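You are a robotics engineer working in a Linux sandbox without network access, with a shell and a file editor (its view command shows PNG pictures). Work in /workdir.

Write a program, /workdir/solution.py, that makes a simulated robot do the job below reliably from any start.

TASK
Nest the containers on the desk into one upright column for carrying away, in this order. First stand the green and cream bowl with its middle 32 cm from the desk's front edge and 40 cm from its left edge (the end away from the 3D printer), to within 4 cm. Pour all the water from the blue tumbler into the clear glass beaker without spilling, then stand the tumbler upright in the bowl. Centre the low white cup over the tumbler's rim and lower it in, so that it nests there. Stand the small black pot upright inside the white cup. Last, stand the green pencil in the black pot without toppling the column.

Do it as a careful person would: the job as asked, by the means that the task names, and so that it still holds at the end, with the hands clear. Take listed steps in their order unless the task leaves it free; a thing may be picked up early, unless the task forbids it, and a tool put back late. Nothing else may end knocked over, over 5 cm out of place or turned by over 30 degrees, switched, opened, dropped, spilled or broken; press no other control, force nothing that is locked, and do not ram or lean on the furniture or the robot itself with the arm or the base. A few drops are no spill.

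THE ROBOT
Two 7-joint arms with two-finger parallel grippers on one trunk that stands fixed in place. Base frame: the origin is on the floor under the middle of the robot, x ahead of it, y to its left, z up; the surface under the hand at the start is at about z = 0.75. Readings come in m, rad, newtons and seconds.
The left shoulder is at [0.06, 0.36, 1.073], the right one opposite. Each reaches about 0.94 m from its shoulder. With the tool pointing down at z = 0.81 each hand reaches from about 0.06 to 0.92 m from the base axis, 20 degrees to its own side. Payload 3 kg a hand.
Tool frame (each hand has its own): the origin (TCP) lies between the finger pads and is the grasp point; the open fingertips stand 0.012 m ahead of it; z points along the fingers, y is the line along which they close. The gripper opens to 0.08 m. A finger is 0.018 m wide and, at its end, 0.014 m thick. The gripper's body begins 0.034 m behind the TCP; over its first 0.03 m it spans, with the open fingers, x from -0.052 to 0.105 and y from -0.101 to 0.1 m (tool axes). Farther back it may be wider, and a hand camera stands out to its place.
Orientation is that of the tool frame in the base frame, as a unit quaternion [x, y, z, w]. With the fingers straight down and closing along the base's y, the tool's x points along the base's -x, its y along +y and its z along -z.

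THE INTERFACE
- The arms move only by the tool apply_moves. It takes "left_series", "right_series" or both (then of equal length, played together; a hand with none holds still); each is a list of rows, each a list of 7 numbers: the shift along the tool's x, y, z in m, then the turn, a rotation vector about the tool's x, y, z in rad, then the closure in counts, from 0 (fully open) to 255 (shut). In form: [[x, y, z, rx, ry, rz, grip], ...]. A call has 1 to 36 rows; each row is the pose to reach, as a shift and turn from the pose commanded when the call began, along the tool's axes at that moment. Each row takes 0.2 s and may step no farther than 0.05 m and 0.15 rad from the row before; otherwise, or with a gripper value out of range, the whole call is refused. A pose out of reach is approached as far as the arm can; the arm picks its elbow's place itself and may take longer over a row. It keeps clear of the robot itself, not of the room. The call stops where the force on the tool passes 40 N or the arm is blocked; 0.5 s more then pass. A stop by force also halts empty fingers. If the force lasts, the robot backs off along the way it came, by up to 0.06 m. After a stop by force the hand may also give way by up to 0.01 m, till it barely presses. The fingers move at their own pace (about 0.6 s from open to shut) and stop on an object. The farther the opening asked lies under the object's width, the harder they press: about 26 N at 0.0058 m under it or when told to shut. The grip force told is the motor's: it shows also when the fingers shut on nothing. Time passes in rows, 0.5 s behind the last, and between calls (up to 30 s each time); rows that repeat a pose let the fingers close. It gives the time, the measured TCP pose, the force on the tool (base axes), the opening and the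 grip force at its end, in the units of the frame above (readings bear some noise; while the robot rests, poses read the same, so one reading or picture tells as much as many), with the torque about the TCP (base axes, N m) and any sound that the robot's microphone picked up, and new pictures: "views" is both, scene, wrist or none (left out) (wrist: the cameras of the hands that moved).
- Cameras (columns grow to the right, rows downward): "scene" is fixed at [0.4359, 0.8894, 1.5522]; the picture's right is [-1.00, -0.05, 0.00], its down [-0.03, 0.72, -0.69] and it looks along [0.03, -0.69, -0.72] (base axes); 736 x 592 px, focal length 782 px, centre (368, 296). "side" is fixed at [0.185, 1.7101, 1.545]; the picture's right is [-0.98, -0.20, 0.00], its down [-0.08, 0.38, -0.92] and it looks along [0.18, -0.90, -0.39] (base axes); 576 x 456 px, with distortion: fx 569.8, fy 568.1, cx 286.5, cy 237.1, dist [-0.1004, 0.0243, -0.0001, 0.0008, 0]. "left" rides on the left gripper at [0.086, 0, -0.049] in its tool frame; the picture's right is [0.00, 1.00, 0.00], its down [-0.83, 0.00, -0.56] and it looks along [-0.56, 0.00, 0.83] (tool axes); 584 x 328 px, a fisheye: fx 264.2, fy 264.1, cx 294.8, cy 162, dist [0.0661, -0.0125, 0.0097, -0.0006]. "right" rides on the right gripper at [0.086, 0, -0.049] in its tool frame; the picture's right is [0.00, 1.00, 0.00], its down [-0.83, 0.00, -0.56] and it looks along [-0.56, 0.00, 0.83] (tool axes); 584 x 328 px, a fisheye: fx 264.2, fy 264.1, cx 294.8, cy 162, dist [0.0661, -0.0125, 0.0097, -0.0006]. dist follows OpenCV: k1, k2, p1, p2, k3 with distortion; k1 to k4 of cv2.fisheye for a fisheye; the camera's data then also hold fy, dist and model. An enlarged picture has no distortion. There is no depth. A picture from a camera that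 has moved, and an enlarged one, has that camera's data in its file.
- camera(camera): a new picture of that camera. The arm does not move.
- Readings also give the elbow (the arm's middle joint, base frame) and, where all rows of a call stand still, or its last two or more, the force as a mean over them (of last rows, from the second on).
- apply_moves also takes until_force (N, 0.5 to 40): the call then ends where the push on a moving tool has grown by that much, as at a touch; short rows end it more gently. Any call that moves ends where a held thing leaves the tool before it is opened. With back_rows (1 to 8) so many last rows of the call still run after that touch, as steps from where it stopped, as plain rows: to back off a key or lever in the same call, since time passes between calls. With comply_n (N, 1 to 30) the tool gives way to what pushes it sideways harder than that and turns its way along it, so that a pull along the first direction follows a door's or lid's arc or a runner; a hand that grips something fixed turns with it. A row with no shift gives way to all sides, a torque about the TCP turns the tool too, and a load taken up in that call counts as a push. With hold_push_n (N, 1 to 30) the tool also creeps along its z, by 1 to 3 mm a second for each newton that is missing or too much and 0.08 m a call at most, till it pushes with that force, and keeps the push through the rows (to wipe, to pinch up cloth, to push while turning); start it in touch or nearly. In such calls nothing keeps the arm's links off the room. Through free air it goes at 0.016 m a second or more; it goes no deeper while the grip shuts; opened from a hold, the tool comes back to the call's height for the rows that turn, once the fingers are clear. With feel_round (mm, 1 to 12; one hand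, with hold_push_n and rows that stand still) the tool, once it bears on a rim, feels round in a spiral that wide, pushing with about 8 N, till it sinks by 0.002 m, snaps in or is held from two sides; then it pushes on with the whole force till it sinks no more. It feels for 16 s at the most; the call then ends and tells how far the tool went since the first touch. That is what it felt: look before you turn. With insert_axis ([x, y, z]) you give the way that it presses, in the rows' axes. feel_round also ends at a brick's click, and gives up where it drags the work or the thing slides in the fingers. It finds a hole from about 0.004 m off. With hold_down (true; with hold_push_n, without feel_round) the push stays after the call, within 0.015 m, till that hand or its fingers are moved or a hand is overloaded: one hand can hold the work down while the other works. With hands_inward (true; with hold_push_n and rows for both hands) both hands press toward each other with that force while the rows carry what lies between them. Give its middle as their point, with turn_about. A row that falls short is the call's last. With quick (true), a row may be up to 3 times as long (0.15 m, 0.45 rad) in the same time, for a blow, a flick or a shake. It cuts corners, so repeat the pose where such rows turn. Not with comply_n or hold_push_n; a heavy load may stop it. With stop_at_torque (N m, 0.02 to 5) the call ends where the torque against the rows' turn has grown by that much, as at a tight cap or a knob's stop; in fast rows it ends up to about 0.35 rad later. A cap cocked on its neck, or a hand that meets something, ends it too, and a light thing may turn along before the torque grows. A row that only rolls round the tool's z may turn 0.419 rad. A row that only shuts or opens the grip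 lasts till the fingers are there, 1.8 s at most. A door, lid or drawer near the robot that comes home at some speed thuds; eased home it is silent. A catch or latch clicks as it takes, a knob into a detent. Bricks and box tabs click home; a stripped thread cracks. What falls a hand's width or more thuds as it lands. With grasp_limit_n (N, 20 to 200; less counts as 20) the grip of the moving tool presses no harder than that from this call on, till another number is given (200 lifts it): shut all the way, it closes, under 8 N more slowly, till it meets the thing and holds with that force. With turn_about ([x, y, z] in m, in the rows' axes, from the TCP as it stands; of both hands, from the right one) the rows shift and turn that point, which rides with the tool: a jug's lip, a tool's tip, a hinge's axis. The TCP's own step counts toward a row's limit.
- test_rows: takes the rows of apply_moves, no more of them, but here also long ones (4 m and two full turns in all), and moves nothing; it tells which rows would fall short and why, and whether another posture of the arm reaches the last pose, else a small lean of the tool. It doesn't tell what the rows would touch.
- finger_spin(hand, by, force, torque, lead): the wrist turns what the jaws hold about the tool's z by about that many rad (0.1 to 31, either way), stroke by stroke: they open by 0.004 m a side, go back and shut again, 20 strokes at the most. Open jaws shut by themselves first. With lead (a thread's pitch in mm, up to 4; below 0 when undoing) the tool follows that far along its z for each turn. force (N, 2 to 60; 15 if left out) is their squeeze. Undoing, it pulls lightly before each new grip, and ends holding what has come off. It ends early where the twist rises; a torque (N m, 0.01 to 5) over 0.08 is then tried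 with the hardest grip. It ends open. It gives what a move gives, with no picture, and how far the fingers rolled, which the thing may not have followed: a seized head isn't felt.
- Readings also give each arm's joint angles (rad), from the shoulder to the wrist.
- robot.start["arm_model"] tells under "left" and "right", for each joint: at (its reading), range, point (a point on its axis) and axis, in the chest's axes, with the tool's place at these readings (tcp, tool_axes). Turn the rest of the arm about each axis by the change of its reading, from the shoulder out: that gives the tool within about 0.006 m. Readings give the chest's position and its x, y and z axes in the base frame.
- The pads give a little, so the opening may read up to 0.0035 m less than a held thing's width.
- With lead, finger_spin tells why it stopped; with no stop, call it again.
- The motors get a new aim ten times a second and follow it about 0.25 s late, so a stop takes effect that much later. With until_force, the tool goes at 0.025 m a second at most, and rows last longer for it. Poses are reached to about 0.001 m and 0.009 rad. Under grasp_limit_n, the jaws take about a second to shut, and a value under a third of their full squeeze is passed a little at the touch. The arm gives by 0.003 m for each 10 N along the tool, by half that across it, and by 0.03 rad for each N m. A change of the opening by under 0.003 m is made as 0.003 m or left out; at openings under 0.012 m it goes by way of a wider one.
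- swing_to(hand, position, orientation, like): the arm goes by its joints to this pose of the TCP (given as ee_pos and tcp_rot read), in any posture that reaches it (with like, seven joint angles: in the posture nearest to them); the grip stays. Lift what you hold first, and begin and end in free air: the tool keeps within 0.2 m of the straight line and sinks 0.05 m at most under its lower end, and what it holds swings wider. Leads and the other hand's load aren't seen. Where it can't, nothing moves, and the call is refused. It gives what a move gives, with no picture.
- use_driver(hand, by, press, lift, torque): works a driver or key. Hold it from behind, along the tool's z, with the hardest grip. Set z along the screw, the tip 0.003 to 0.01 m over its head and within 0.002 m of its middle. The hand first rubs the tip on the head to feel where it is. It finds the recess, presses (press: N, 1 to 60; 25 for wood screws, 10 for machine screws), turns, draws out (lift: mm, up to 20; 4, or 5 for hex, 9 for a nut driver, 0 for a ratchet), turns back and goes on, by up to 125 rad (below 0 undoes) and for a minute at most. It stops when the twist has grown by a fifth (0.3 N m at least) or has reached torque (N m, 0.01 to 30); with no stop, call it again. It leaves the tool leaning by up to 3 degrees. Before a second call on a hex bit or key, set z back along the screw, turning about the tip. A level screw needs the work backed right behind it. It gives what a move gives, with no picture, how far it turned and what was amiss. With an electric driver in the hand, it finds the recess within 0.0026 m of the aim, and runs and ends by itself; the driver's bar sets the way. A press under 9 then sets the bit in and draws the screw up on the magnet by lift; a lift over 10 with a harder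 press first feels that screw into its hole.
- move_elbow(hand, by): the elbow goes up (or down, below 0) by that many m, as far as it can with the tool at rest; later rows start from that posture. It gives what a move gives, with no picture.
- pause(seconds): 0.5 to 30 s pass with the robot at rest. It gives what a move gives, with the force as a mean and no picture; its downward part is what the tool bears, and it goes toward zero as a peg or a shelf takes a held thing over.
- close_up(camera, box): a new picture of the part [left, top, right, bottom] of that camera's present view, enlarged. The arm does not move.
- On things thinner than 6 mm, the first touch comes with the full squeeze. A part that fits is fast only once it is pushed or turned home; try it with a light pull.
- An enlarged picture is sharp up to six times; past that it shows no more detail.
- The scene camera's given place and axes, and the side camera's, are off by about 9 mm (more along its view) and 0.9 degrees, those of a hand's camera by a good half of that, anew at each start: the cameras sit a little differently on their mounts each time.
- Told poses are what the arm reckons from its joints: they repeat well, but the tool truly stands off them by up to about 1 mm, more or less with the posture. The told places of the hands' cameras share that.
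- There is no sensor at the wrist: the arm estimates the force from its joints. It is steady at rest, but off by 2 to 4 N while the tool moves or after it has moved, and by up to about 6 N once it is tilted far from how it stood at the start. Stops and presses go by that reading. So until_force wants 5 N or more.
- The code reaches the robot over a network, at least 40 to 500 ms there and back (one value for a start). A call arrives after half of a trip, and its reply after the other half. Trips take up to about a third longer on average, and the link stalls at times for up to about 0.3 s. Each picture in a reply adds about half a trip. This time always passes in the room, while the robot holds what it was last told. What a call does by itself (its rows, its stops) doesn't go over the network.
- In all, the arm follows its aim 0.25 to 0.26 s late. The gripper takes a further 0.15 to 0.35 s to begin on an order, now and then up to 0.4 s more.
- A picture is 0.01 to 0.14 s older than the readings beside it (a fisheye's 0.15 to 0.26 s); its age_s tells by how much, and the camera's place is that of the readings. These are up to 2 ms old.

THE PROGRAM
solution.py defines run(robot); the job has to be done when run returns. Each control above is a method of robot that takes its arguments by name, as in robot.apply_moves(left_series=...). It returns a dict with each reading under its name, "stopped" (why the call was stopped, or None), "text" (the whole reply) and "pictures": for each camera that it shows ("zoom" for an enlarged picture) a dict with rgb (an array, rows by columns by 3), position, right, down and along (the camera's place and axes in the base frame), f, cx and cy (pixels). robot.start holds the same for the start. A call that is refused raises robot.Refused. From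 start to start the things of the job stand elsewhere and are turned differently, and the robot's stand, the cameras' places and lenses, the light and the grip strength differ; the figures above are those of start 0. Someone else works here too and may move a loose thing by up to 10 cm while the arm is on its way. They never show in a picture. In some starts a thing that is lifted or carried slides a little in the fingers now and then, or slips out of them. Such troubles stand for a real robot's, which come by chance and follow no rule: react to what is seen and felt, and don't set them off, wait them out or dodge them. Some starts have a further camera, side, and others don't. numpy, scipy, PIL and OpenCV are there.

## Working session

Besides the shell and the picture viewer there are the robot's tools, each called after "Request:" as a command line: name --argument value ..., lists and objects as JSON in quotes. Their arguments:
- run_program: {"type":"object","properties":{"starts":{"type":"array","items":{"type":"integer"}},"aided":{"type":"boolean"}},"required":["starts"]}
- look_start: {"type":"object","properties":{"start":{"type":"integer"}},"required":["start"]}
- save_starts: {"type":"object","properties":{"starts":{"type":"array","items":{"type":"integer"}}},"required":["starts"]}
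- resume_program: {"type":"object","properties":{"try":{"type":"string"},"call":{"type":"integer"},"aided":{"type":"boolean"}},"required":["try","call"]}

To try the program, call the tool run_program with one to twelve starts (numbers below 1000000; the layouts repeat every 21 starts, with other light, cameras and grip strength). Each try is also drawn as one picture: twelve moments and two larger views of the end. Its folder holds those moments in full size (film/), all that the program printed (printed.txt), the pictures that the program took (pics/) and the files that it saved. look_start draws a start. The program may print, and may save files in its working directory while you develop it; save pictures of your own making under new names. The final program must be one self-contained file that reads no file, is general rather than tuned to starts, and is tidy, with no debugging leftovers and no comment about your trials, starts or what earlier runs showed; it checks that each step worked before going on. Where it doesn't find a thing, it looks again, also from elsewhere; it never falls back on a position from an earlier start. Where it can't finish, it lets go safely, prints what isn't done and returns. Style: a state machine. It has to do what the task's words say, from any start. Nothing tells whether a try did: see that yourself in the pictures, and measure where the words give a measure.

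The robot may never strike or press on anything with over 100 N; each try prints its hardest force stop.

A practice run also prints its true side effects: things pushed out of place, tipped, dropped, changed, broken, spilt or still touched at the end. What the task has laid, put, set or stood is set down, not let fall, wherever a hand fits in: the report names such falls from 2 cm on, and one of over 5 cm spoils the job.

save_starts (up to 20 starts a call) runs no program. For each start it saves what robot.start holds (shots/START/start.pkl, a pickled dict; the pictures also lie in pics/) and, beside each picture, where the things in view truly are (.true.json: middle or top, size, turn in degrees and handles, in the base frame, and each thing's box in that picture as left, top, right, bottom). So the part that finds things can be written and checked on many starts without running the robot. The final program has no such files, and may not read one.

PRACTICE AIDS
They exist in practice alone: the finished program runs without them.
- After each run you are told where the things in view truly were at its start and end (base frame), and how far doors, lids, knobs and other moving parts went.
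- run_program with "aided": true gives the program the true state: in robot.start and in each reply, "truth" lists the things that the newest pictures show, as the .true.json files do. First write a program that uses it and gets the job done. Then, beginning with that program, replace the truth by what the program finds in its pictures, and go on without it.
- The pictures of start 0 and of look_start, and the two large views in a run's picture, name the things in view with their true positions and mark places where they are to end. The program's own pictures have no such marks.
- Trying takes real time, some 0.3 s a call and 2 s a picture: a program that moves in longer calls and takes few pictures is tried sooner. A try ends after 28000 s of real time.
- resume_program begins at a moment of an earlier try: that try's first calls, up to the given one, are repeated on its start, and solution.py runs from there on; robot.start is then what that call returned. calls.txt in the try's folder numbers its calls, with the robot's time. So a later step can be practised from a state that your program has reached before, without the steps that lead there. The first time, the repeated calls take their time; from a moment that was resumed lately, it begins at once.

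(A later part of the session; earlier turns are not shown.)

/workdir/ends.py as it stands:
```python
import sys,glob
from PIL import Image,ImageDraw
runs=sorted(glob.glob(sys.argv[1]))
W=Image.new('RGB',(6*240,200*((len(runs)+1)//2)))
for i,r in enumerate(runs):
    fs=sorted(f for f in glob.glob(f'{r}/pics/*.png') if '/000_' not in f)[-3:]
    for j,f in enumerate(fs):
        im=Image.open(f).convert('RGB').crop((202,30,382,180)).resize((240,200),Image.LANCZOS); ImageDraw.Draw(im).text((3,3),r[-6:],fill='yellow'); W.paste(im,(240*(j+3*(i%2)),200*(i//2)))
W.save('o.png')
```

Request:
run_program --starts '[7014,7015,7016,7017,7018,7019,7020,7021,7022,7023,7024,7025]'

```text
start 7014: the program ran to its end; ended at 402 s after 189 calls; force stops 0; side effects: none; picture: runs/038_start7014/film.png
truly, at the start (base frame, m): bowl middle [0.789, 0.045, 0.783], turned 177.0 degrees; black desk top top [0.65, 0.12, 0.75], turned -90.0 degrees; water tumbler middle [0.421, 0.335, 0.798], turned 41.0 degrees; lab beaker middle [0.735, 0.394, 0.797], turned 110.0 degrees; bowl top [0.789, 0.045, 0.754], turned 177.0 degrees; desiccant cup middle [0.691, -0.171, 0.773], turned 67.0 degrees; printed pot middle [0.497, 0.116, 0.779], turned -82.0 degrees; silica cup top [0.691, -0.171, 0.754], turned 67.0 degrees; pencil middle [0.577, -0.124, 0.754], turned -108.0 degrees; tool stand top [0.497, 0.116, 0.754], turned -82.0 degrees; print head lead middle [0.616, -0.309, 1.046]; spray button middle [0.578, -0.19, 0.858], slid to -0.0 (shut 0.0, open 0.004); rubber foot middle [0.91, -0.093, 1.242], turned -90.0 degrees; gantry end stop middle [0.663, -0.274, 0.886], slid to -0.0 (shut 0.0, open 0.002); filament middle [0.606, -0.474, 1.144]; print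 head middle [0.588, -0.378, 0.925], slid to 0.0 (shut 0.0, open 0.17)
truly, at the end (base frame, m): bowl middle [0.664, 0.101, 0.783], turned 173.0 degrees; black desk top top [0.65, 0.12, 0.75], turned -90.0 degrees; water tumbler middle [0.664, 0.1, 0.802], turned -33.0 degrees; lab beaker middle [0.735, 0.394, 0.797], turned 110.0 degrees; bowl top [0.664, 0.101, 0.754], turned 173.0 degrees; desiccant cup middle [0.664, 0.1, 0.825], turned 70.0 degrees; printed pot middle [0.665, 0.099, 0.835], turned -81.0 degrees; silica cup top [0.664, 0.1, 0.806], turned 70.0 degrees; pencil middle [0.662, 0.112, 0.868], turned -71.0 degrees; tool stand top [0.665, 0.099, 0.81], turned -81.0 degrees; filament middle [0.606, -0.474, 1.144]; home key middle [0.471, -0.627, 0.803], slid to -0.0 (shut 0.0, open 0.002); file key middle [0.471, -0.659, 0.803], slid to -0.0 (shut 0.0, open 0.002); print key middle [0.489, -0.627, 0.811], slid to -0.0 (shut 0.0, open 0.002); preheat key middle [0.489, -0.659, 0.811], slid to -0.0 (shut 0.0, open 0.002)
truly, parts that move: spray button slides from 0 (shut) to 4 (open) mm: -0 at the start, -0 to -0 on the way, -0 at the end; gantry end stop slides from 0 (shut) to 2 (open) mm: -0 at the start, -0 to -0 on the way, -0 at the end; print head slides from 0 (shut) to 170 (open) mm: 0 at the start, 0 to 0 on the way, 0 at the end; home key slides from 0 (shut) to 2 (open) mm: -0 at the start, -0 to -0 on the way, -0 at the end; file key slides from 0 (shut) to 2 (open) mm: -0 at the start, -0 to -0 on the way, -0 at the end; print key slides from 0 (shut) to 2 (open) mm: -0 at the start, -0 to -0 on the way, -0 at the end; preheat key slides from 0 (shut) to 2 (open) mm: -0 at the start, -0 to -0 on the way, -0 at the end; head end stop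 slides from 0 (shut) to 2 (open) mm: -0 at the start, -0 to -0 on the way, -0 at the end
SURVEY
PLACE_BOWL
POUR
STAND_TUMBLER
NEST_CUP
  setback: the left arm stopped: stopped in row 5 (left hand): the held thing left the tool; the commanded pose is now the measured one
RECOVER
SURVEY
NEST_CUP
STAND_POT
STAND_PENCIL
INSPECT
DONE
The column stands.

start 7015: the program ran to its end; ended at 309 s after 165 calls; force stops 0; side effects: none; picture: runs/038_start7015/film.png
truly, at the start (base frame, m): bowl middle [0.701, -0.179, 0.783], turned -1.0 degrees; black desk top top [0.65, 0.02, 0.75], turned -90.0 degrees; water tumbler middle [0.437, 0.123, 0.798], turned 118.0 degrees; lab beaker middle [0.419, 0.248, 0.797], turned 30.0 degrees; bowl top [0.701, -0.179, 0.754], turned -1.0 degrees; desiccant cup middle [0.634, 0.007, 0.773], turned -75.0 degrees; printed pot middle [0.582, 0.132, 0.779], turned 163.0 degrees; silica cup top [0.634, 0.007, 0.754], turned -75.0 degrees; pencil middle [0.577, -0.224, 0.754], turned -108.0 degrees; tool stand top [0.582, 0.132, 0.754], turned 163.0 degrees; print head lead middle [0.615, -0.409, 1.046]; parts bin middle [0.963, -0.162, 1.262], turned -90.0 degrees; parts bin middle [0.963, -0.055, 1.262], turned -90.0 degrees; pin bag middle [1.003, -0.162, 1.272], turned -90.0 degrees; right box flap middle [0.698, 0.573, 0.862], turned to 246.0 degrees (shut 0.0, open 255.0); gantry lead middle [0.761, -0.369, 0.896]
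truly, at the end (base frame, m): bowl middle [0.676, 0.002, 0.783], turned -26.0 degrees; black desk top top [0.65, 0.02, 0.75], turned -90.0 degrees; water tumbler middle [0.675, 0.001, 0.802], turned 72.0 degrees; lab beaker middle [0.419, 0.248, 0.797], turned 30.0 degrees; bowl top [0.676, 0.002, 0.754], turned -26.0 degrees; desiccant cup middle [0.675, 0.001, 0.831], turned -78.0 degrees; printed pot middle [0.675, 0.002, 0.841], turned 150.0 degrees; silica cup top [0.675, 0.001, 0.812], turned -78.0 degrees; pencil middle [0.674, 0.015, 0.874], turned -88.0 degrees; tool stand top [0.675, 0.002, 0.816], turned 150.0 degrees; filament middle [0.606, -0.574, 1.144]; taped box flap middle [0.523, 0.737, 0.878], turned to 238.0 degrees (shut 0.0, open 255.0); home key middle [0.471, -0.727, 0.803], slid to -0.0 (shut 0.0, open 0.002); print head lead middle [0.615, -0.409, 1.046]; print head middle [0.588, -0.478, 0.925], slid to 0.0 (shut 0.0, open 0.17); print key middle [0.489, -0.727, 0.811], slid to -0.0 (shut 0.0, open 0.002)
truly, parts that move: right box flap turns from 0 (shut) to 255 (open) degrees: 246 at the start, 246 to 246 on the way, 246 at the end; home key slides from 0 (shut) to 2 (open) mm: -0 at the start, -0 to -0 on the way, -0 at the end; print head slides from 0 (shut) to 170 (open) mm: 0 at the start, 0 to 0 on the way, 0 at the end; taped box flap turns from 0 (shut) to 255 (open) degrees: 238 at the start, 238 to 238 on the way, 238 at the end; spray button slides from 0 (shut) to 4 (open) mm: -0 at the start, -0 to -0 on the way, -0 at the end; gantry end stop slides from 0 (shut) to 2 (open) mm: -0 at the start, -0 to -0 on the way, -0 at the end; printer power switch turns from -12 (shut) to 12 (open) degrees: -12 at the start, -12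 to -12 on the way, -12 at the end; print key slides from 0 (shut) to 2 (open) mm: -0 at the start, -0 to -0 on the way, -0 at the end
SURVEY
PLACE_BOWL
MAKE_ROOM
PLACE_BOWL
POUR
STAND_TUMBLER
NEST_CUP
STAND_POT
STAND_PENCIL
INSPECT
DONE
The column stands.

start 7016: the program ran to its end; ended at 486 s after 206 calls; force stops 0; side effects: none; picture: runs/038_start7016/film.png
truly, at the start (base frame, m): bowl middle [0.727, -0.036, 0.783], turned -82.0 degrees; black desk top top [0.6, 0.07, 0.75], turned -90.0 degrees; water tumbler middle [0.446, 0.091, 0.798], turned 107.0 degrees; lab beaker middle [0.785, 0.145, 0.797], turned -118.0 degrees; bowl top [0.727, -0.036, 0.754], turned -82.0 degrees; desiccant cup middle [0.548, -0.034, 0.773], turned -66.0 degrees; printed pot middle [0.474, 0.173, 0.779], turned -90.0 degrees; silica cup top [0.548, -0.034, 0.754], turned -66.0 degrees; pencil middle [0.527, -0.174, 0.754], turned -108.0 degrees; tool stand top [0.474, 0.173, 0.754], turned -90.0 degrees; print head lead middle [0.566, -0.359, 1.046]; spray button middle [0.528, -0.24, 0.858], slid to -0.0 (shut 0.0, open 0.004); gantry end stop middle [0.613, -0.324, 0.886], slid to -0.0 (shut 0.0, open 0.002); print head middle [0.538, -0.428, 0.925], slid to 0.0 (shut 0.0, open 0.17); gantry lead middle [0.711, -0.318, 0.896]; spray bottle middle [0.528, -0.24, 0.798], turned -142.0 degrees
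truly, at the end (base frame, m): bowl middle [0.621, 0.05, 0.783], turned -125.0 degrees; black desk top top [0.6, 0.07, 0.75], turned -90.0 degrees; water tumbler middle [0.62, 0.051, 0.802], turned 108.0 degrees; lab beaker middle [0.785, 0.145, 0.797], turned -118.0 degrees; bowl top [0.621, 0.05, 0.754], turned -125.0 degrees; desiccant cup middle [0.621, 0.051, 0.832], turned -65.0 degrees; printed pot middle [0.62, 0.052, 0.843], turned -75.0 degrees; silica cup top [0.621, 0.051, 0.814], turned -65.0 degrees; pencil middle [0.61, 0.042, 0.874], turned 42.0 degrees; tool stand top [0.621, 0.051, 0.818], turned -75.0 degrees; filament middle [0.556, -0.524, 1.144]; taped box flap middle [0.473, 0.787, 0.878], turned to 238.0 degrees (shut 0.0, open 255.0); home key middle [0.421, -0.677, 0.803], slid to -0.0 (shut 0.0, open 0.002); print key middle [0.439, -0.677, 0.811], slid to -0.0 (shut 0.0, open 0.002); file key middle [0.421, -0.709, 0.803], slid to -0.0 (shut 0.0, open 0.002); preheat key middle [0.439, -0.709, 0.811], slid to -0.0 (shut 0.0, open 0.002)
truly, parts that move: spray button slides from 0 (shut) to 4 (open) mm: -0 at the start, -0 to -0 on the way, -0 at the end; gantry end stop slides from 0 (shut) to 2 (open) mm: -0 at the start, -0 to -0 on the way, -0 at the end; print head slides from 0 (shut) to 170 (open) mm: 0 at the start, 0 to 0 on the way, 0 at the end; home key slides from 0 (shut) to 2 (open) mm: -0 at the start, -0 to -0 on the way, -0 at the end; print key slides from 0 (shut) to 2 (open) mm: -0 at the start, -0 to -0 on the way, -0 at the end; file key slides from 0 (shut) to 2 (open) mm: -0 at the start, -0 to -0 on the way, -0 at the end; preheat key slides from 0 (shut) to 2 (open) mm: -0 at the start, -0 to -0 on the way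, -0 at the end; taped box flap turns from 0 (shut) to 255 (open) degrees: 238 at the start, 238 to 238 on the way, 238 at the end
SURVEY
PLACE_BOWL
MAKE_ROOM
PLACE_BOWL
POUR
STAND_TUMBLER
NEST_CUP
STAND_POT
  setback: the right arm stopped: stopped in row 7 (right hand): the held thing left the tool; the commanded pose is now the measured one
RECOVER
SURVEY
STAND_POT
STAND_PENCIL
INSPECT
DONE
The column stands.

start 7017: the program ran to its end; ended at 366 s after 167 calls; force stops 0; side effects: none; picture: runs/038_start7017/film.png
truly, at the start (base frame, m): bowl middle [0.752, 0.015, 0.783], turned 14.0 degrees; black desk top top [0.6, 0.12, 0.75], turned -90.0 degrees; water tumbler middle [0.349, 0.006, 0.798], turned -7.0 degrees; lab beaker middle [0.448, 0.095, 0.797], turned 78.0 degrees; bowl top [0.752, 0.015, 0.754], turned 14.0 degrees; desiccant cup middle [0.592, 0.094, 0.773], turned -179.0 degrees; printed pot middle [0.415, 0.27, 0.779], turned -150.0 degrees; silica cup top [0.592, 0.094, 0.754], turned -179.0 degrees; pencil middle [0.527, -0.124, 0.754], turned -108.0 degrees; tool stand top [0.415, 0.27, 0.754], turned -150.0 degrees; print head lead middle [0.566, -0.309, 1.046]; spray button middle [0.528, -0.19, 0.858], slid to -0.0 (shut 0.0, open 0.004); gantry end stop middle [0.613, -0.274, 0.886], slid to -0.0 (shut 0.0, open 0.002); print head middle [0.538, -0.378, 0.925], slid to 0.0 (shut 0.0, open 0.17); spray bottle middle [0.528, -0.19, 0.798], turned -142.0 degrees; filament middle [0.556, -0.474, 1.144]
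truly, at the end (base frame, m): bowl middle [0.621, 0.102, 0.783], turned -1.0 degrees; black desk top top [0.6, 0.12, 0.75], turned -90.0 degrees; water tumbler middle [0.62, 0.105, 0.802], turned -12.0 degrees; lab beaker middle [0.448, 0.095, 0.797], turned 78.0 degrees; bowl top [0.621, 0.102, 0.754], turned -1.0 degrees; desiccant cup middle [0.62, 0.105, 0.834], turned -179.0 degrees; printed pot middle [0.62, 0.105, 0.844], turned -150.0 degrees; silica cup top [0.62, 0.105, 0.815], turned -179.0 degrees; pencil middle [0.631, 0.111, 0.876], turned -150.0 degrees; tool stand top [0.62, 0.105, 0.819], turned -150.0 degrees; filament middle [0.556, -0.474, 1.144]; home key middle [0.421, -0.627, 0.803], slid to -0.0 (shut 0.0, open 0.002); print key middle [0.439, -0.627, 0.811], slid to -0.0 (shut 0.0, open 0.002); file key middle [0.421, -0.659, 0.803], slid to -0.0 (shut 0.0, open 0.002); preheat key middle [0.439, -0.659, 0.811], slid to -0.0 (shut 0.0, open 0.002); taped box flap middle [0.473, 0.837, 0.878], turned to 238.0 degrees (shut 0.0, open 255.0)
truly, parts that move: spray button slides from 0 (shut) to 4 (open) mm: -0 at the start, -0 to -0 on the way, -0 at the end; gantry end stop slides from 0 (shut) to 2 (open) mm: -0 at the start, -0 to -0 on the way, -0 at the end; print head slides from 0 (shut) to 170 (open) mm: 0 at the start, 0 to 0 on the way, 0 at the end; home key slides from 0 (shut) to 2 (open) mm: -0 at the start, -0 to -0 on the way, -0 at the end; print key slides from 0 (shut) to 2 (open) mm: -0 at the start, -0 to -0 on the way, -0 at the end; file key slides from 0 (shut) to 2 (open) mm: -0 at the start, -0 to -0 on the way, -0 at the end; preheat key slides from 0 (shut) to 2 (open) mm: -0 at the start, -0 to -0 on the way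, -0 at the end; taped box flap turns from 0 (shut) to 255 (open) degrees: 238 at the start, 238 to 238 on the way, 238 at the end
SURVEY
PLACE_BOWL
MAKE_ROOM
PLACE_BOWL
POUR
STAND_TUMBLER
NEST_CUP
STAND_POT
STAND_PENCIL
INSPECT
DONE
The column stands.

start 7018: the program ran to its end; ended at 321 s after 160 calls; force stops 0; side effects: none; picture: runs/038_start7018/film.png
truly, at the start (base frame, m): bowl middle [0.727, -0.209, 0.783], turned -102.0 degrees; black desk top top [0.65, 0.02, 0.75], turned -90.0 degrees; water tumbler middle [0.395, 0.185, 0.798], turned 90.0 degrees; lab beaker middle [0.863, 0.068, 0.797], turned 88.0 degrees; bowl top [0.727, -0.209, 0.754], turned -102.0 degrees; desiccant cup middle [0.401, 0.051, 0.773], turned 126.0 degrees; printed pot middle [0.443, -0.11, 0.779], turned 129.0 degrees; silica cup top [0.401, 0.051, 0.754], turned 126.0 degrees; pencil middle [0.577, -0.224, 0.754], turned -108.0 degrees; tool stand top [0.443, -0.11, 0.754], turned 129.0 degrees; print head lead middle [0.615, -0.409, 1.046]; filament middle [0.606, -0.574, 1.144]; spray button middle [0.578, -0.29, 0.858], slid to -0.0 (shut 0.0, open 0.004); gantry end stop middle [0.663, -0.374, 0.886], slid to -0.0 (shut 0.0, open 0.002); print head middle [0.588, -0.478, 0.925], slid to 0.0 (shut 0.0, open 0.17); printer gantry middle [0.639, -0.508, 0.941], slid to -0.0 (shut 0.0, open 0.2)
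truly, at the end (base frame, m): bowl middle [0.668, 0.002, 0.783], turned -89.0 degrees; black desk top top [0.65, 0.02, 0.75], turned -90.0 degrees; water tumbler middle [0.668, 0.0, 0.802], turned -15.0 degrees; lab beaker middle [0.863, 0.068, 0.797], turned 88.0 degrees; bowl top [0.668, 0.002, 0.754], turned -89.0 degrees; desiccant cup middle [0.668, 0.0, 0.834], turned 126.0 degrees; printed pot middle [0.671, 0.002, 0.844], turned 136.0 degrees; silica cup top [0.668, 0.0, 0.815], turned 126.0 degrees; pencil middle [0.674, 0.015, 0.876], turned -104.0 degrees; tool stand top [0.67, 0.002, 0.819], turned 136.0 degrees; filament middle [0.606, -0.574, 1.144]; taped box flap middle [0.523, 0.737, 0.878], turned to 238.0 degrees (shut 0.0, open 255.0); home key middle [0.471, -0.727, 0.803], slid to -0.0 (shut 0.0, open 0.002); print head lead middle [0.615, -0.409, 1.046]; print head middle [0.588, -0.478, 0.925], slid to 0.0 (shut 0.0, open 0.17)
truly, parts that move: spray button slides from 0 (shut) to 4 (open) mm: -0 at the start, -0 to -0 on the way, -0 at the end; gantry end stop slides from 0 (shut) to 2 (open) mm: -0 at the start, -0 to -0 on the way, -0 at the end; print head slides from 0 (shut) to 170 (open) mm: 0 at the start, 0 to 0 on the way, 0 at the end; printer gantry slides from 0 (shut) to 200 (open) mm: -0 at the start, -0 to -0 on the way, -0 at the end; home key slides from 0 (shut) to 2 (open) mm: -0 at the start, -0 to -0 on the way, -0 at the end; taped box flap turns from 0 (shut) to 255 (open) degrees: 238 at the start, 238 to 238 on the way, 238 at the end; printer power switch turns from -12 (shut) to 12 (open) degrees: -12 at the start, -12 to -12 on the way, -12 at the end; print key slides from 0 (shut) to 2 (open) mm: -0 at the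 start, -0 to -0 on the way, -0 at the end
SURVEY
PLACE_BOWL
POUR
STAND_TUMBLER
NEST_CUP
STAND_POT
STAND_PENCIL
INSPECT
DONE
The column stands.

start 7019: the program ran to its end; ended at 328 s after 153 calls; force stops 0; side effects: none; picture: runs/038_start7019/film.png
truly, at the start (base frame, m): bowl middle [0.662, -0.063, 0.783], turned 81.0 degrees; black desk top top [0.6, 0.07, 0.75], turned -90.0 degrees; water tumbler middle [0.577, 0.214, 0.798], turned 13.0 degrees; lab beaker middle [0.784, 0.106, 0.797], turned -78.0 degrees; bowl top [0.662, -0.063, 0.754], turned 81.0 degrees; desiccant cup middle [0.508, 0.003, 0.773], turned -22.0 degrees; printed pot middle [0.494, 0.136, 0.779], turned 177.0 degrees; silica cup top [0.508, 0.003, 0.754], turned -22.0 degrees; pencil middle [0.527, -0.174, 0.754], turned -108.0 degrees; tool stand top [0.494, 0.136, 0.754], turned 177.0 degrees; print head lead middle [0.566, -0.359, 1.046]; spray button middle [0.528, -0.24, 0.858], slid to -0.0 (shut 0.0, open 0.004); head end stop middle [0.555, -0.382, 0.942], slid to -0.0 (shut 0.0, open 0.002); tape roll middle [0.891, 0.226, 1.262], turned -90.0 degrees; rubber foot middle [0.86, -0.143, 1.242], turned -90.0 degrees; wooden block middle [0.904, 0.228, 1.24], turned -90.0 degrees
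truly, at the end (base frame, m): bowl middle [0.636, 0.048, 0.783], turned 140.0 degrees; black desk top top [0.6, 0.07, 0.75], turned -90.0 degrees; water tumbler middle [0.635, 0.049, 0.802], turned -16.0 degrees; lab beaker middle [0.784, 0.106, 0.797], turned -78.0 degrees; bowl top [0.636, 0.048, 0.754], turned 140.0 degrees; desiccant cup middle [0.636, 0.049, 0.825], turned -16.0 degrees; printed pot middle [0.636, 0.049, 0.836], turned -180.0 degrees; silica cup top [0.636, 0.049, 0.807], turned -16.0 degrees; pencil middle [0.627, 0.041, 0.869], turned 38.0 degrees; tool stand top [0.636, 0.049, 0.811], turned -180.0 degrees; filament middle [0.556, -0.524, 1.144]; taped box flap middle [0.473, 0.787, 0.878], turned to 238.0 degrees (shut 0.0, open 255.0); home key middle [0.421, -0.677, 0.803], slid to -0.0 (shut 0.0, open 0.002); print key middle [0.439, -0.677, 0.811], slid to -0.0 (shut 0.0, open 0.002); file key middle [0.421, -0.709, 0.803], slid to -0.0 (shut 0.0, open 0.002); preheat key middle [0.439, -0.709, 0.811], slid to -0.0 (shut 0.0, open 0.002)
truly, parts that move: spray button slides from 0 (shut) to 4 (open) mm: -0 at the start, -0 to -0 on the way, -0 at the end; head end stop slides from 0 (shut) to 2 (open) mm: -0 at the start, -0 to -0 on the way, -0 at the end; home key slides from 0 (shut) to 2 (open) mm: -0 at the start, -0 to -0 on the way, -0 at the end; print key slides from 0 (shut) to 2 (open) mm: -0 at the start, -0 to -0 on the way, -0 at the end; file key slides from 0 (shut) to 2 (open) mm: -0 at the start, -0 to -0 on the way, -0 at the end; taped box flap turns from 0 (shut) to 255 (open) degrees: 238 at the start, 238 to 238 on the way, 238 at the end; preheat key slides from 0 (shut) to 2 (open) mm: -0 at the start, -0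 to -0 on the way, -0 at the end; gantry end stop slides from 0 (shut) to 2 (open) mm: -0 at the start, -0 to -0 on the way, -0 at the end
SURVEY
PLACE_BOWL
POUR
STAND_TUMBLER
NEST_CUP
STAND_POT
STAND_PENCIL
INSPECT
DONE
The column stands.

start 7020: the program ran to its end; ended at 313 s after 146 calls; force stops 0; side effects: none; picture: runs/038_start7020/film.png
truly, at the start (base frame, m): bowl middle [0.825, -0.088, 0.783], turned -90.0 degrees; black desk top top [0.7, 0.07, 0.75], turned -90.0 degrees; water tumbler middle [0.452, 0.11, 0.798], turned 101.0 degrees; lab beaker middle [0.488, 0.27, 0.797], turned -19.0 degrees; bowl top [0.825, -0.088, 0.754], turned -90.0 degrees; desiccant cup middle [0.497, -0.24, 0.773], turned -8.0 degrees; printed pot middle [0.584, 0.023, 0.779], turned 94.0 degrees; silica cup top [0.497, -0.24, 0.754], turned -8.0 degrees; pencil middle [0.627, -0.174, 0.754], turned -108.0 degrees; tool stand top [0.584, 0.023, 0.754], turned 94.0 degrees; print head lead middle [0.666, -0.359, 1.046]; filament middle [0.656, -0.524, 1.144]; gantry end stop middle [0.713, -0.324, 0.886], slid to -0.0 (shut 0.0, open 0.002); spray button middle [0.628, -0.24, 0.858], slid to -0.0 (shut 0.0, open 0.004); print head middle [0.638, -0.428, 0.925], slid to 0.0 (shut 0.0, open 0.17); printer gantry middle [0.69, -0.458, 0.941], slid to -0.0 (shut 0.0, open 0.2)
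truly, at the end (base frame, m): bowl middle [0.729, 0.034, 0.783], turned -95.0 degrees; black desk top top [0.7, 0.07, 0.75], turned -90.0 degrees; water tumbler middle [0.73, 0.034, 0.802], turned 43.0 degrees; lab beaker middle [0.488, 0.27, 0.797], turned -19.0 degrees; bowl top [0.729, 0.034, 0.754], turned -95.0 degrees; desiccant cup middle [0.73, 0.034, 0.825], turned -9.0 degrees; printed pot middle [0.732, 0.034, 0.836], turned 96.0 degrees; silica cup top [0.73, 0.034, 0.807], turned -9.0 degrees; pencil middle [0.731, 0.022, 0.869], turned 82.0 degrees; tool stand top [0.732, 0.034, 0.811], turned 96.0 degrees; filament middle [0.656, -0.524, 1.144]
truly, parts that move: gantry end stop slides from 0 (shut) to 2 (open) mm: -0 at the start, -0 to -0 on the way, -0 at the end; spray button slides from 0 (shut) to 4 (open) mm: -0 at the start, -0 to -0 on the way, -0 at the end; print head slides from 0 (shut) to 170 (open) mm: 0 at the start, 0 to 0 on the way, 0 at the end; printer gantry slides from 0 (shut) to 200 (open) mm: -0 at the start, -0 to -0 on the way, -0 at the end; head end stop slides from 0 (shut) to 2 (open) mm: -0 at the start, -0 to -0 on the way, -0 at the end; printer power switch turns from -12 (shut) to 12 (open) degrees: -12 at the start, -12 to -12 on the way, -12 at the end
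SURVEY
PLACE_BOWL
POUR
STAND_TUMBLER
NEST_CUP
STAND_POT
STAND_PENCIL
INSPECT
DONE
The column stands.

start 7021: the program ran to its end; ended at 342 s after 155 calls; force stops 0; side effects: none; picture: runs/038_start7021/film.png
truly, at the start (base frame, m): bowl middle [0.753, -0.072, 0.783], turned -65.0 degrees; black desk top top [0.65, 0.02, 0.75], turned -90.0 degrees; water tumbler middle [0.423, 0.146, 0.798], turned -158.0 degrees; lab beaker middle [0.688, 0.318, 0.797], turned -150.0 degrees; bowl top [0.753, -0.072, 0.754], turned -65.0 degrees; desiccant cup middle [0.492, -0.027, 0.773], turned -115.0 degrees; printed pot middle [0.478, -0.291, 0.779], turned 152.0 degrees; silica cup top [0.492, -0.027, 0.754], turned -115.0 degrees; pencil middle [0.577, -0.224, 0.754], turned -108.0 degrees; tool stand top [0.478, -0.291, 0.754], turned 152.0 degrees; print head lead middle [0.615, -0.409, 1.046]; head end stop middle [0.605, -0.432, 0.942], slid to -0.0 (shut 0.0, open 0.002); filament middle [0.606, -0.574, 1.144]; print head middle [0.588, -0.478, 0.925], slid to 0.0 (shut 0.0, open 0.17); gantry end stop middle [0.663, -0.374, 0.886], slid to -0.0 (shut 0.0, open 0.002); printer gantry middle [0.639, -0.508, 0.941], slid to -0.0 (shut 0.0, open 0.2)
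truly, at the end (base frame, m): bowl middle [0.673, 0.003, 0.783], turned -62.0 degrees; black desk top top [0.65, 0.02, 0.75], turned -90.0 degrees; water tumbler middle [0.674, 0.004, 0.802], turned 161.0 degrees; lab beaker middle [0.688, 0.318, 0.797], turned -150.0 degrees; bowl top [0.673, 0.003, 0.754], turned -62.0 degrees; desiccant cup middle [0.675, 0.003, 0.834], turned -110.0 degrees; printed pot middle [0.676, 0.002, 0.844], turned 152.0 degrees; silica cup top [0.675, 0.003, 0.815], turned -110.0 degrees; pencil middle [0.665, 0.009, 0.877], turned -39.0 degrees; tool stand top [0.676, 0.002, 0.819], turned 152.0 degrees; filament middle [0.606, -0.574, 1.144]; taped box flap middle [0.523, 0.737, 0.878], turned to 238.0 degrees (shut 0.0, open 255.0); home key middle [0.471, -0.727, 0.803], slid to -0.0 (shut 0.0, open 0.002); print head lead middle [0.615, -0.409, 1.046]; print head middle [0.588, -0.478, 0.925], slid to 0.0 (shut 0.0, open 0.17)
truly, parts that move: head end stop slides from 0 (shut) to 2 (open) mm: -0 at the start, -0 to -0 on the way, -0 at the end; print head slides from 0 (shut) to 170 (open) mm: 0 at the start, 0 to 0 on the way, 0 at the end; gantry end stop slides from 0 (shut) to 2 (open) mm: -0 at the start, -0 to -0 on the way, -0 at the end; printer gantry slides from 0 (shut) to 200 (open) mm: -0 at the start, -0 to -0 on the way, -0 at the end; home key slides from 0 (shut) to 2 (open) mm: -0 at the start, -0 to -0 on the way, -0 at the end; right box flap turns from 0 (shut) to 255 (open) degrees: 246 at the start, 246 to 246 on the way, 246 at the end; taped box flap turns from 0 (shut) to 255 (open) degrees: 238 at the start, 238 to 238 on the way, 238 at the end; print key slides from 0 (shut) to 2 (open) mm: -0 at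 the start, -0 to -0 on the way, -0 at the end
SURVEY
PLACE_BOWL
POUR
STAND_TUMBLER
NEST_CUP
STAND_POT
STAND_PENCIL
INSPECT
DONE
The column stands.

start 7022: the program ran to its end; ended at 305 s after 146 calls; force stops 0; side effects: none; picture: runs/038_start7022/film.png
truly, at the start (base frame, m): bowl middle [0.827, -0.093, 0.783], turned 25.0 degrees; black desk top top [0.7, 0.12, 0.75], turned -90.0 degrees; water tumbler middle [0.513, 0.314, 0.798], turned 15.0 degrees; lab beaker middle [0.77, 0.448, 0.797], turned 128.0 degrees; bowl top [0.827, -0.093, 0.754], turned 25.0 degrees; desiccant cup middle [0.636, 0.207, 0.773], turned -82.0 degrees; printed pot middle [0.508, 0.205, 0.779], turned 97.0 degrees; silica cup top [0.636, 0.207, 0.754], turned -82.0 degrees; pencil middle [0.627, -0.124, 0.754], turned -108.0 degrees; tool stand top [0.508, 0.205, 0.754], turned 97.0 degrees; print head lead middle [0.666, -0.309, 1.046]; spray button middle [0.628, -0.19, 0.858], slid to -0.0 (shut 0.0, open 0.004); pennant key tag middle [0.558, 0.408, 0.753], turned -137.0 degrees; gantry end stop middle [0.713, -0.274, 0.886], slid to -0.0 (shut 0.0, open 0.002); print head middle [0.638, -0.378, 0.925], slid to 0.0 (shut 0.0, open 0.17); spray bottle middle [0.628, -0.19, 0.798], turned -142.0 degrees
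truly, at the end (base frame, m): bowl middle [0.719, 0.102, 0.783], turned 57.0 degrees; black desk top top [0.7, 0.12, 0.75], turned -90.0 degrees; water tumbler middle [0.72, 0.102, 0.802], turned -30.0 degrees; lab beaker middle [0.77, 0.448, 0.797], turned 128.0 degrees; bowl top [0.719, 0.102, 0.754], turned 57.0 degrees; desiccant cup middle [0.72, 0.102, 0.825], turned -81.0 degrees; printed pot middle [0.721, 0.102, 0.836], turned 96.0 degrees; silica cup top [0.72, 0.102, 0.807], turned -81.0 degrees; pencil middle [0.709, 0.094, 0.869], turned 47.0 degrees; tool stand top [0.721, 0.102, 0.811], turned 96.0 degrees; filament middle [0.656, -0.474, 1.144]
truly, parts that move: spray button slides from 0 (shut) to 4 (open) mm: -0 at the start, -0 to -0 on the way, -0 at the end; gantry end stop slides from 0 (shut) to 2 (open) mm: -0 at the start, -0 to -0 on the way, -0 at the end; print head slides from 0 (shut) to 170 (open) mm: 0 at the start, 0 to 0 on the way, 0 at the end; right box flap turns from 0 (shut) to 255 (open) degrees: 246 at the start, 246 to 246 on the way, 246 at the end; head end stop slides from 0 (shut) to 2 (open) mm: -0 at the start, -0 to -0 on the way, -0 at the end; printer power switch turns from -12 (shut) to 12 (open) degrees: -12 at the start, -12 to -12 on the way, -12 at the end
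SURVEY
PLACE_BOWL
POUR
STAND_TUMBLER
NEST_CUP
STAND_POT
STAND_PENCIL
INSPECT
DONE
The column stands.

start 7023: the program ran to its end; ended at 358 s after 152 calls; force stops 0; side effects: none; picture: runs/038_start7023/film.png
truly, at the start (base frame, m): bowl middle [0.798, 0.058, 0.783], turned -149.0 degrees; black desk top top [0.7, 0.12, 0.75], turned -90.0 degrees; water tumbler middle [0.506, 0.285, 0.798], turned 118.0 degrees; lab beaker middle [0.751, 0.39, 0.797], turned 119.0 degrees; bowl top [0.798, 0.058, 0.754], turned -149.0 degrees; desiccant cup middle [0.533, 0.006, 0.773], turned 110.0 degrees; printed pot middle [0.438, 0.192, 0.779], turned 80.0 degrees; silica cup top [0.533, 0.006, 0.754], turned 110.0 degrees; pencil middle [0.627, -0.124, 0.754], turned -108.0 degrees; tool stand top [0.438, 0.192, 0.754], turned 80.0 degrees; filament middle [0.656, -0.474, 1.144]; print head middle [0.638, -0.378, 0.925], slid to 0.0 (shut 0.0, open 0.17); print head lead middle [0.666, -0.309, 1.046]; print key middle [0.539, -0.627, 0.811], slid to -0.0 (shut 0.0, open 0.002); printer gantry middle [0.69, -0.408, 0.941], slid to -0.0 (shut 0.0, open 0.2); home key middle [0.521, -0.627, 0.803], slid to -0.0 (shut 0.0, open 0.002)
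truly, at the end (base frame, m): bowl middle [0.721, 0.1, 0.783], turned -163.0 degrees; black desk top top [0.7, 0.12, 0.75], turned -90.0 degrees; water tumbler middle [0.721, 0.101, 0.802], turned 88.0 degrees; lab beaker middle [0.751, 0.39, 0.797], turned 119.0 degrees; bowl top [0.721, 0.1, 0.754], turned -163.0 degrees; desiccant cup middle [0.721, 0.101, 0.825], turned 114.0 degrees; printed pot middle [0.723, 0.102, 0.836], turned 76.0 degrees; silica cup top [0.721, 0.1, 0.807], turned 114.0 degrees; pencil middle [0.713, 0.096, 0.873], turned 33.0 degrees; tool stand top [0.724, 0.102, 0.811], turned 76.0 degrees; filament middle [0.656, -0.474, 1.144]
truly, parts that move: print head slides from 0 (shut) to 170 (open) mm: 0 at the start, 0 to 0 on the way, 0 at the end; print key slides from 0 (shut) to 2 (open) mm: -0 at the start, -0 to -0 on the way, -0 at the end; printer gantry slides from 0 (shut) to 200 (open) mm: -0 at the start, -0 to -0 on the way, -0 at the end; home key slides from 0 (shut) to 2 (open) mm: -0 at the start, -0 to -0 on the way, -0 at the end; spray button slides from 0 (shut) to 4 (open) mm: -0 at the start, -0 to -0 on the way, -0 at the end; head end stop slides from 0 (shut) to 2 (open) mm: -0 at the start, -0 to -0 on the way, -0 at the end; gantry end stop slides from 0 (shut) to 2 (open) mm: -0 at the start, -0 to -0 on the way, -0 at the end; printer power switch turns from -12 (shut) to 12 (open) degrees: -12 at the start, -12 to -12 on the way, -12 at the end
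SURVEY
PLACE_BOWL
POUR
STAND_TUMBLER
NEST_CUP
STAND_POT
STAND_PENCIL
INSPECT
DONE
The column stands.

start 7024: the program ran to its end; ended at 350 s after 153 calls; force stops 0; side effects: none; picture: runs/038_start7024/film.png
truly, at the start (base frame, m): bowl middle [0.754, -0.069, 0.783], turned -120.0 degrees; black desk top top [0.6, 0.07, 0.75], turned -90.0 degrees; water tumbler middle [0.411, 0.025, 0.798], turned -89.0 degrees; lab beaker middle [0.664, 0.364, 0.797], turned -78.0 degrees; bowl top [0.754, -0.069, 0.754], turned -120.0 degrees; desiccant cup middle [0.545, -0.04, 0.773], turned -149.0 degrees; printed pot middle [0.346, 0.133, 0.779], turned -160.0 degrees; silica cup top [0.545, -0.04, 0.754], turned -149.0 degrees; pencil middle [0.527, -0.174, 0.754], turned -108.0 degrees; tool stand top [0.346, 0.133, 0.754], turned -160.0 degrees; print head lead middle [0.566, -0.359, 1.046]; parts bin middle [0.913, -0.112, 1.262], turned -90.0 degrees; gantry end stop middle [0.613, -0.324, 0.886], slid to -0.0 (shut 0.0, open 0.002); gantry lead middle [0.711, -0.319, 0.896]; tape roll middle [0.891, 0.226, 1.262], turned -90.0 degrees; spray button middle [0.528, -0.24, 0.858], slid to -0.0 (shut 0.0, open 0.004)
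truly, at the end (base frame, m): bowl middle [0.627, 0.058, 0.783], turned -124.0 degrees; black desk top top [0.6, 0.07, 0.75], turned -90.0 degrees; water tumbler middle [0.627, 0.059, 0.802], turned -104.0 degrees; lab beaker middle [0.664, 0.364, 0.797], turned -78.0 degrees; bowl top [0.627, 0.058, 0.754], turned -124.0 degrees; desiccant cup middle [0.628, 0.059, 0.826], turned -156.0 degrees; printed pot middle [0.628, 0.059, 0.836], turned -149.0 degrees; silica cup top [0.628, 0.059, 0.807], turned -156.0 degrees; pencil middle [0.618, 0.05, 0.869], turned 49.0 degrees; tool stand top [0.628, 0.059, 0.811], turned -149.0 degrees; filament middle [0.556, -0.524, 1.144]; taped box flap middle [0.473, 0.787, 0.878], turned to 238.0 degrees (shut 0.0, open 255.0); home key middle [0.421, -0.677, 0.803], slid to -0.0 (shut 0.0, open 0.002); print key middle [0.439, -0.677, 0.811], slid to -0.0 (shut 0.0, open 0.002); file key middle [0.421, -0.709, 0.803], slid to -0.0 (shut 0.0, open 0.002); preheat key middle [0.439, -0.709, 0.811], slid to -0.0 (shut 0.0, open 0.002)
truly, parts that move: gantry end stop slides from 0 (shut) to 2 (open) mm: -0 at the start, -0 to -0 on the way, -0 at the end; spray button slides from 0 (shut) to 4 (open) mm: -0 at the start, -0 to -0 on the way, -0 at the end; home key slides from 0 (shut) to 2 (open) mm: -0 at the start, -0 to -0 on the way, -0 at the end; print key slides from 0 (shut) to 2 (open) mm: -0 at the start, -0 to -0 on the way, -0 at the end; file key slides from 0 (shut) to 2 (open) mm: -0 at the start, -0 to -0 on the way, -0 at the end; taped box flap turns from 0 (shut) to 255 (open) degrees: 238 at the start, 238 to 238 on the way, 238 at the end; preheat key slides from 0 (shut) to 2 (open) mm: -0 at the start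, -0 to -0 on the way, -0 at the end; head end stop slides from 0 (shut) to 2 (open) mm: -0 at the start, -0 to -0 on the way, -0 at the end
SURVEY
PLACE_BOWL
POUR
STAND_TUMBLER
NEST_CUP
STAND_POT
STAND_PENCIL
INSPECT
DONE
The column stands.

start 7025: the program ran to its end; ended at 294 s after 148 calls; force stops 0; side effects: none; picture: runs/038_start7025/film.png
truly, at the start (base frame, m): bowl middle [0.762, -0.053, 0.783], turned -90.0 degrees; black desk top top [0.65, 0.12, 0.75], turned -90.0 degrees; water tumbler middle [0.529, 0.166, 0.798], turned 73.0 degrees; lab beaker middle [0.513, 0.292, 0.797], turned 17.0 degrees; bowl top [0.762, -0.053, 0.754], turned -90.0 degrees; desiccant cup middle [0.425, 0.073, 0.773], turned -70.0 degrees; printed pot middle [0.505, -0.129, 0.779], turned 19.0 degrees; silica cup top [0.425, 0.073, 0.754], turned -70.0 degrees; pencil middle [0.577, -0.124, 0.754], turned -108.0 degrees; tool stand top [0.505, -0.129, 0.754], turned 19.0 degrees; print head lead middle [0.616, -0.309, 1.046]; spray button middle [0.578, -0.19, 0.858], slid to -0.0 (shut 0.0, open 0.004); print head middle [0.588, -0.378, 0.925], slid to 0.0 (shut 0.0, open 0.17); filament middle [0.606, -0.474, 1.144]; printer gantry middle [0.639, -0.408, 0.941], slid to -0.0 (shut 0.0, open 0.2); spray bottle middle [0.578, -0.19, 0.798], turned -142.0 degrees
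truly, at the end (base frame, m): bowl middle [0.673, 0.101, 0.783], turned -133.0 degrees; black desk top top [0.65, 0.12, 0.75], turned -90.0 degrees; water tumbler middle [0.673, 0.1, 0.802], turned 58.0 degrees; lab beaker middle [0.513, 0.292, 0.797], turned 17.0 degrees; bowl top [0.673, 0.101, 0.754], turned -133.0 degrees; desiccant cup middle [0.673, 0.1, 0.825], turned -71.0 degrees; printed pot middle [0.676, 0.1, 0.836], turned 3.0 degrees; silica cup top [0.673, 0.099, 0.807], turned -71.0 degrees; pencil middle [0.664, 0.097, 0.873], turned 28.0 degrees; tool stand top [0.676, 0.1, 0.811], turned 3.0 degrees; filament middle [0.606, -0.474, 1.144]; home key middle [0.471, -0.627, 0.803], slid to -0.0 (shut 0.0, open 0.002); file key middle [0.471, -0.659, 0.803], slid to -0.0 (shut 0.0, open 0.002); print key middle [0.489, -0.627, 0.811], slid to -0.0 (shut 0.0, open 0.002); preheat key middle [0.489, -0.659, 0.811], slid to -0.0 (shut 0.0, open 0.002)
truly, parts that move: spray button slides from 0 (shut) to 4 (open) mm: -0 at the start, -0 to -0 on the way, -0 at the end; print head slides from 0 (shut) to 170 (open) mm: 0 at the start, 0 to 0 on the way, 0 at the end; printer gantry slides from 0 (shut) to 200 (open) mm: -0 at the start, -0 to -0 on the way, -0 at the end; home key slides from 0 (shut) to 2 (open) mm: -0 at the start, -0 to -0 on the way, -0 at the end; file key slides from 0 (shut) to 2 (open) mm: -0 at the start, -0 to -0 on the way, -0 at the end; print key slides from 0 (shut) to 2 (open) mm: -0 at the start, -0 to -0 on the way, -0 at the end; preheat key slides from 0 (shut) to 2 (open) mm: -0 at the start, -0 to -0 on the way, -0 at the end; gantry end stop slides from 0 (shut) to 2 (open) mm: -0 at the start, -0 to -0 on the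 way, -0 at the end
SURVEY
PLACE_BOWL
POUR
STAND_TUMBLER
NEST_CUP
STAND_POT
STAND_PENCIL
INSPECT
DONE
The column stands.
```

```bash
cd /workdir && cmp solution.py solution_038.py && echo same && ls runs | tail -20 && python ends.py 'runs/038_*' && wc -l solution.py
```

```text
same
033_start6026
033_start77123
033_start845210
034_start6024
035_start6024
036_start6020
037_start14
037_start7
038_start7014
038_start7015
038_start7016
038_start7017
038_start7018
038_start7019
038_start7020
038_start7021
038_start7022
038_start7023
038_start7024
038_start7025
1827 solution.py
```

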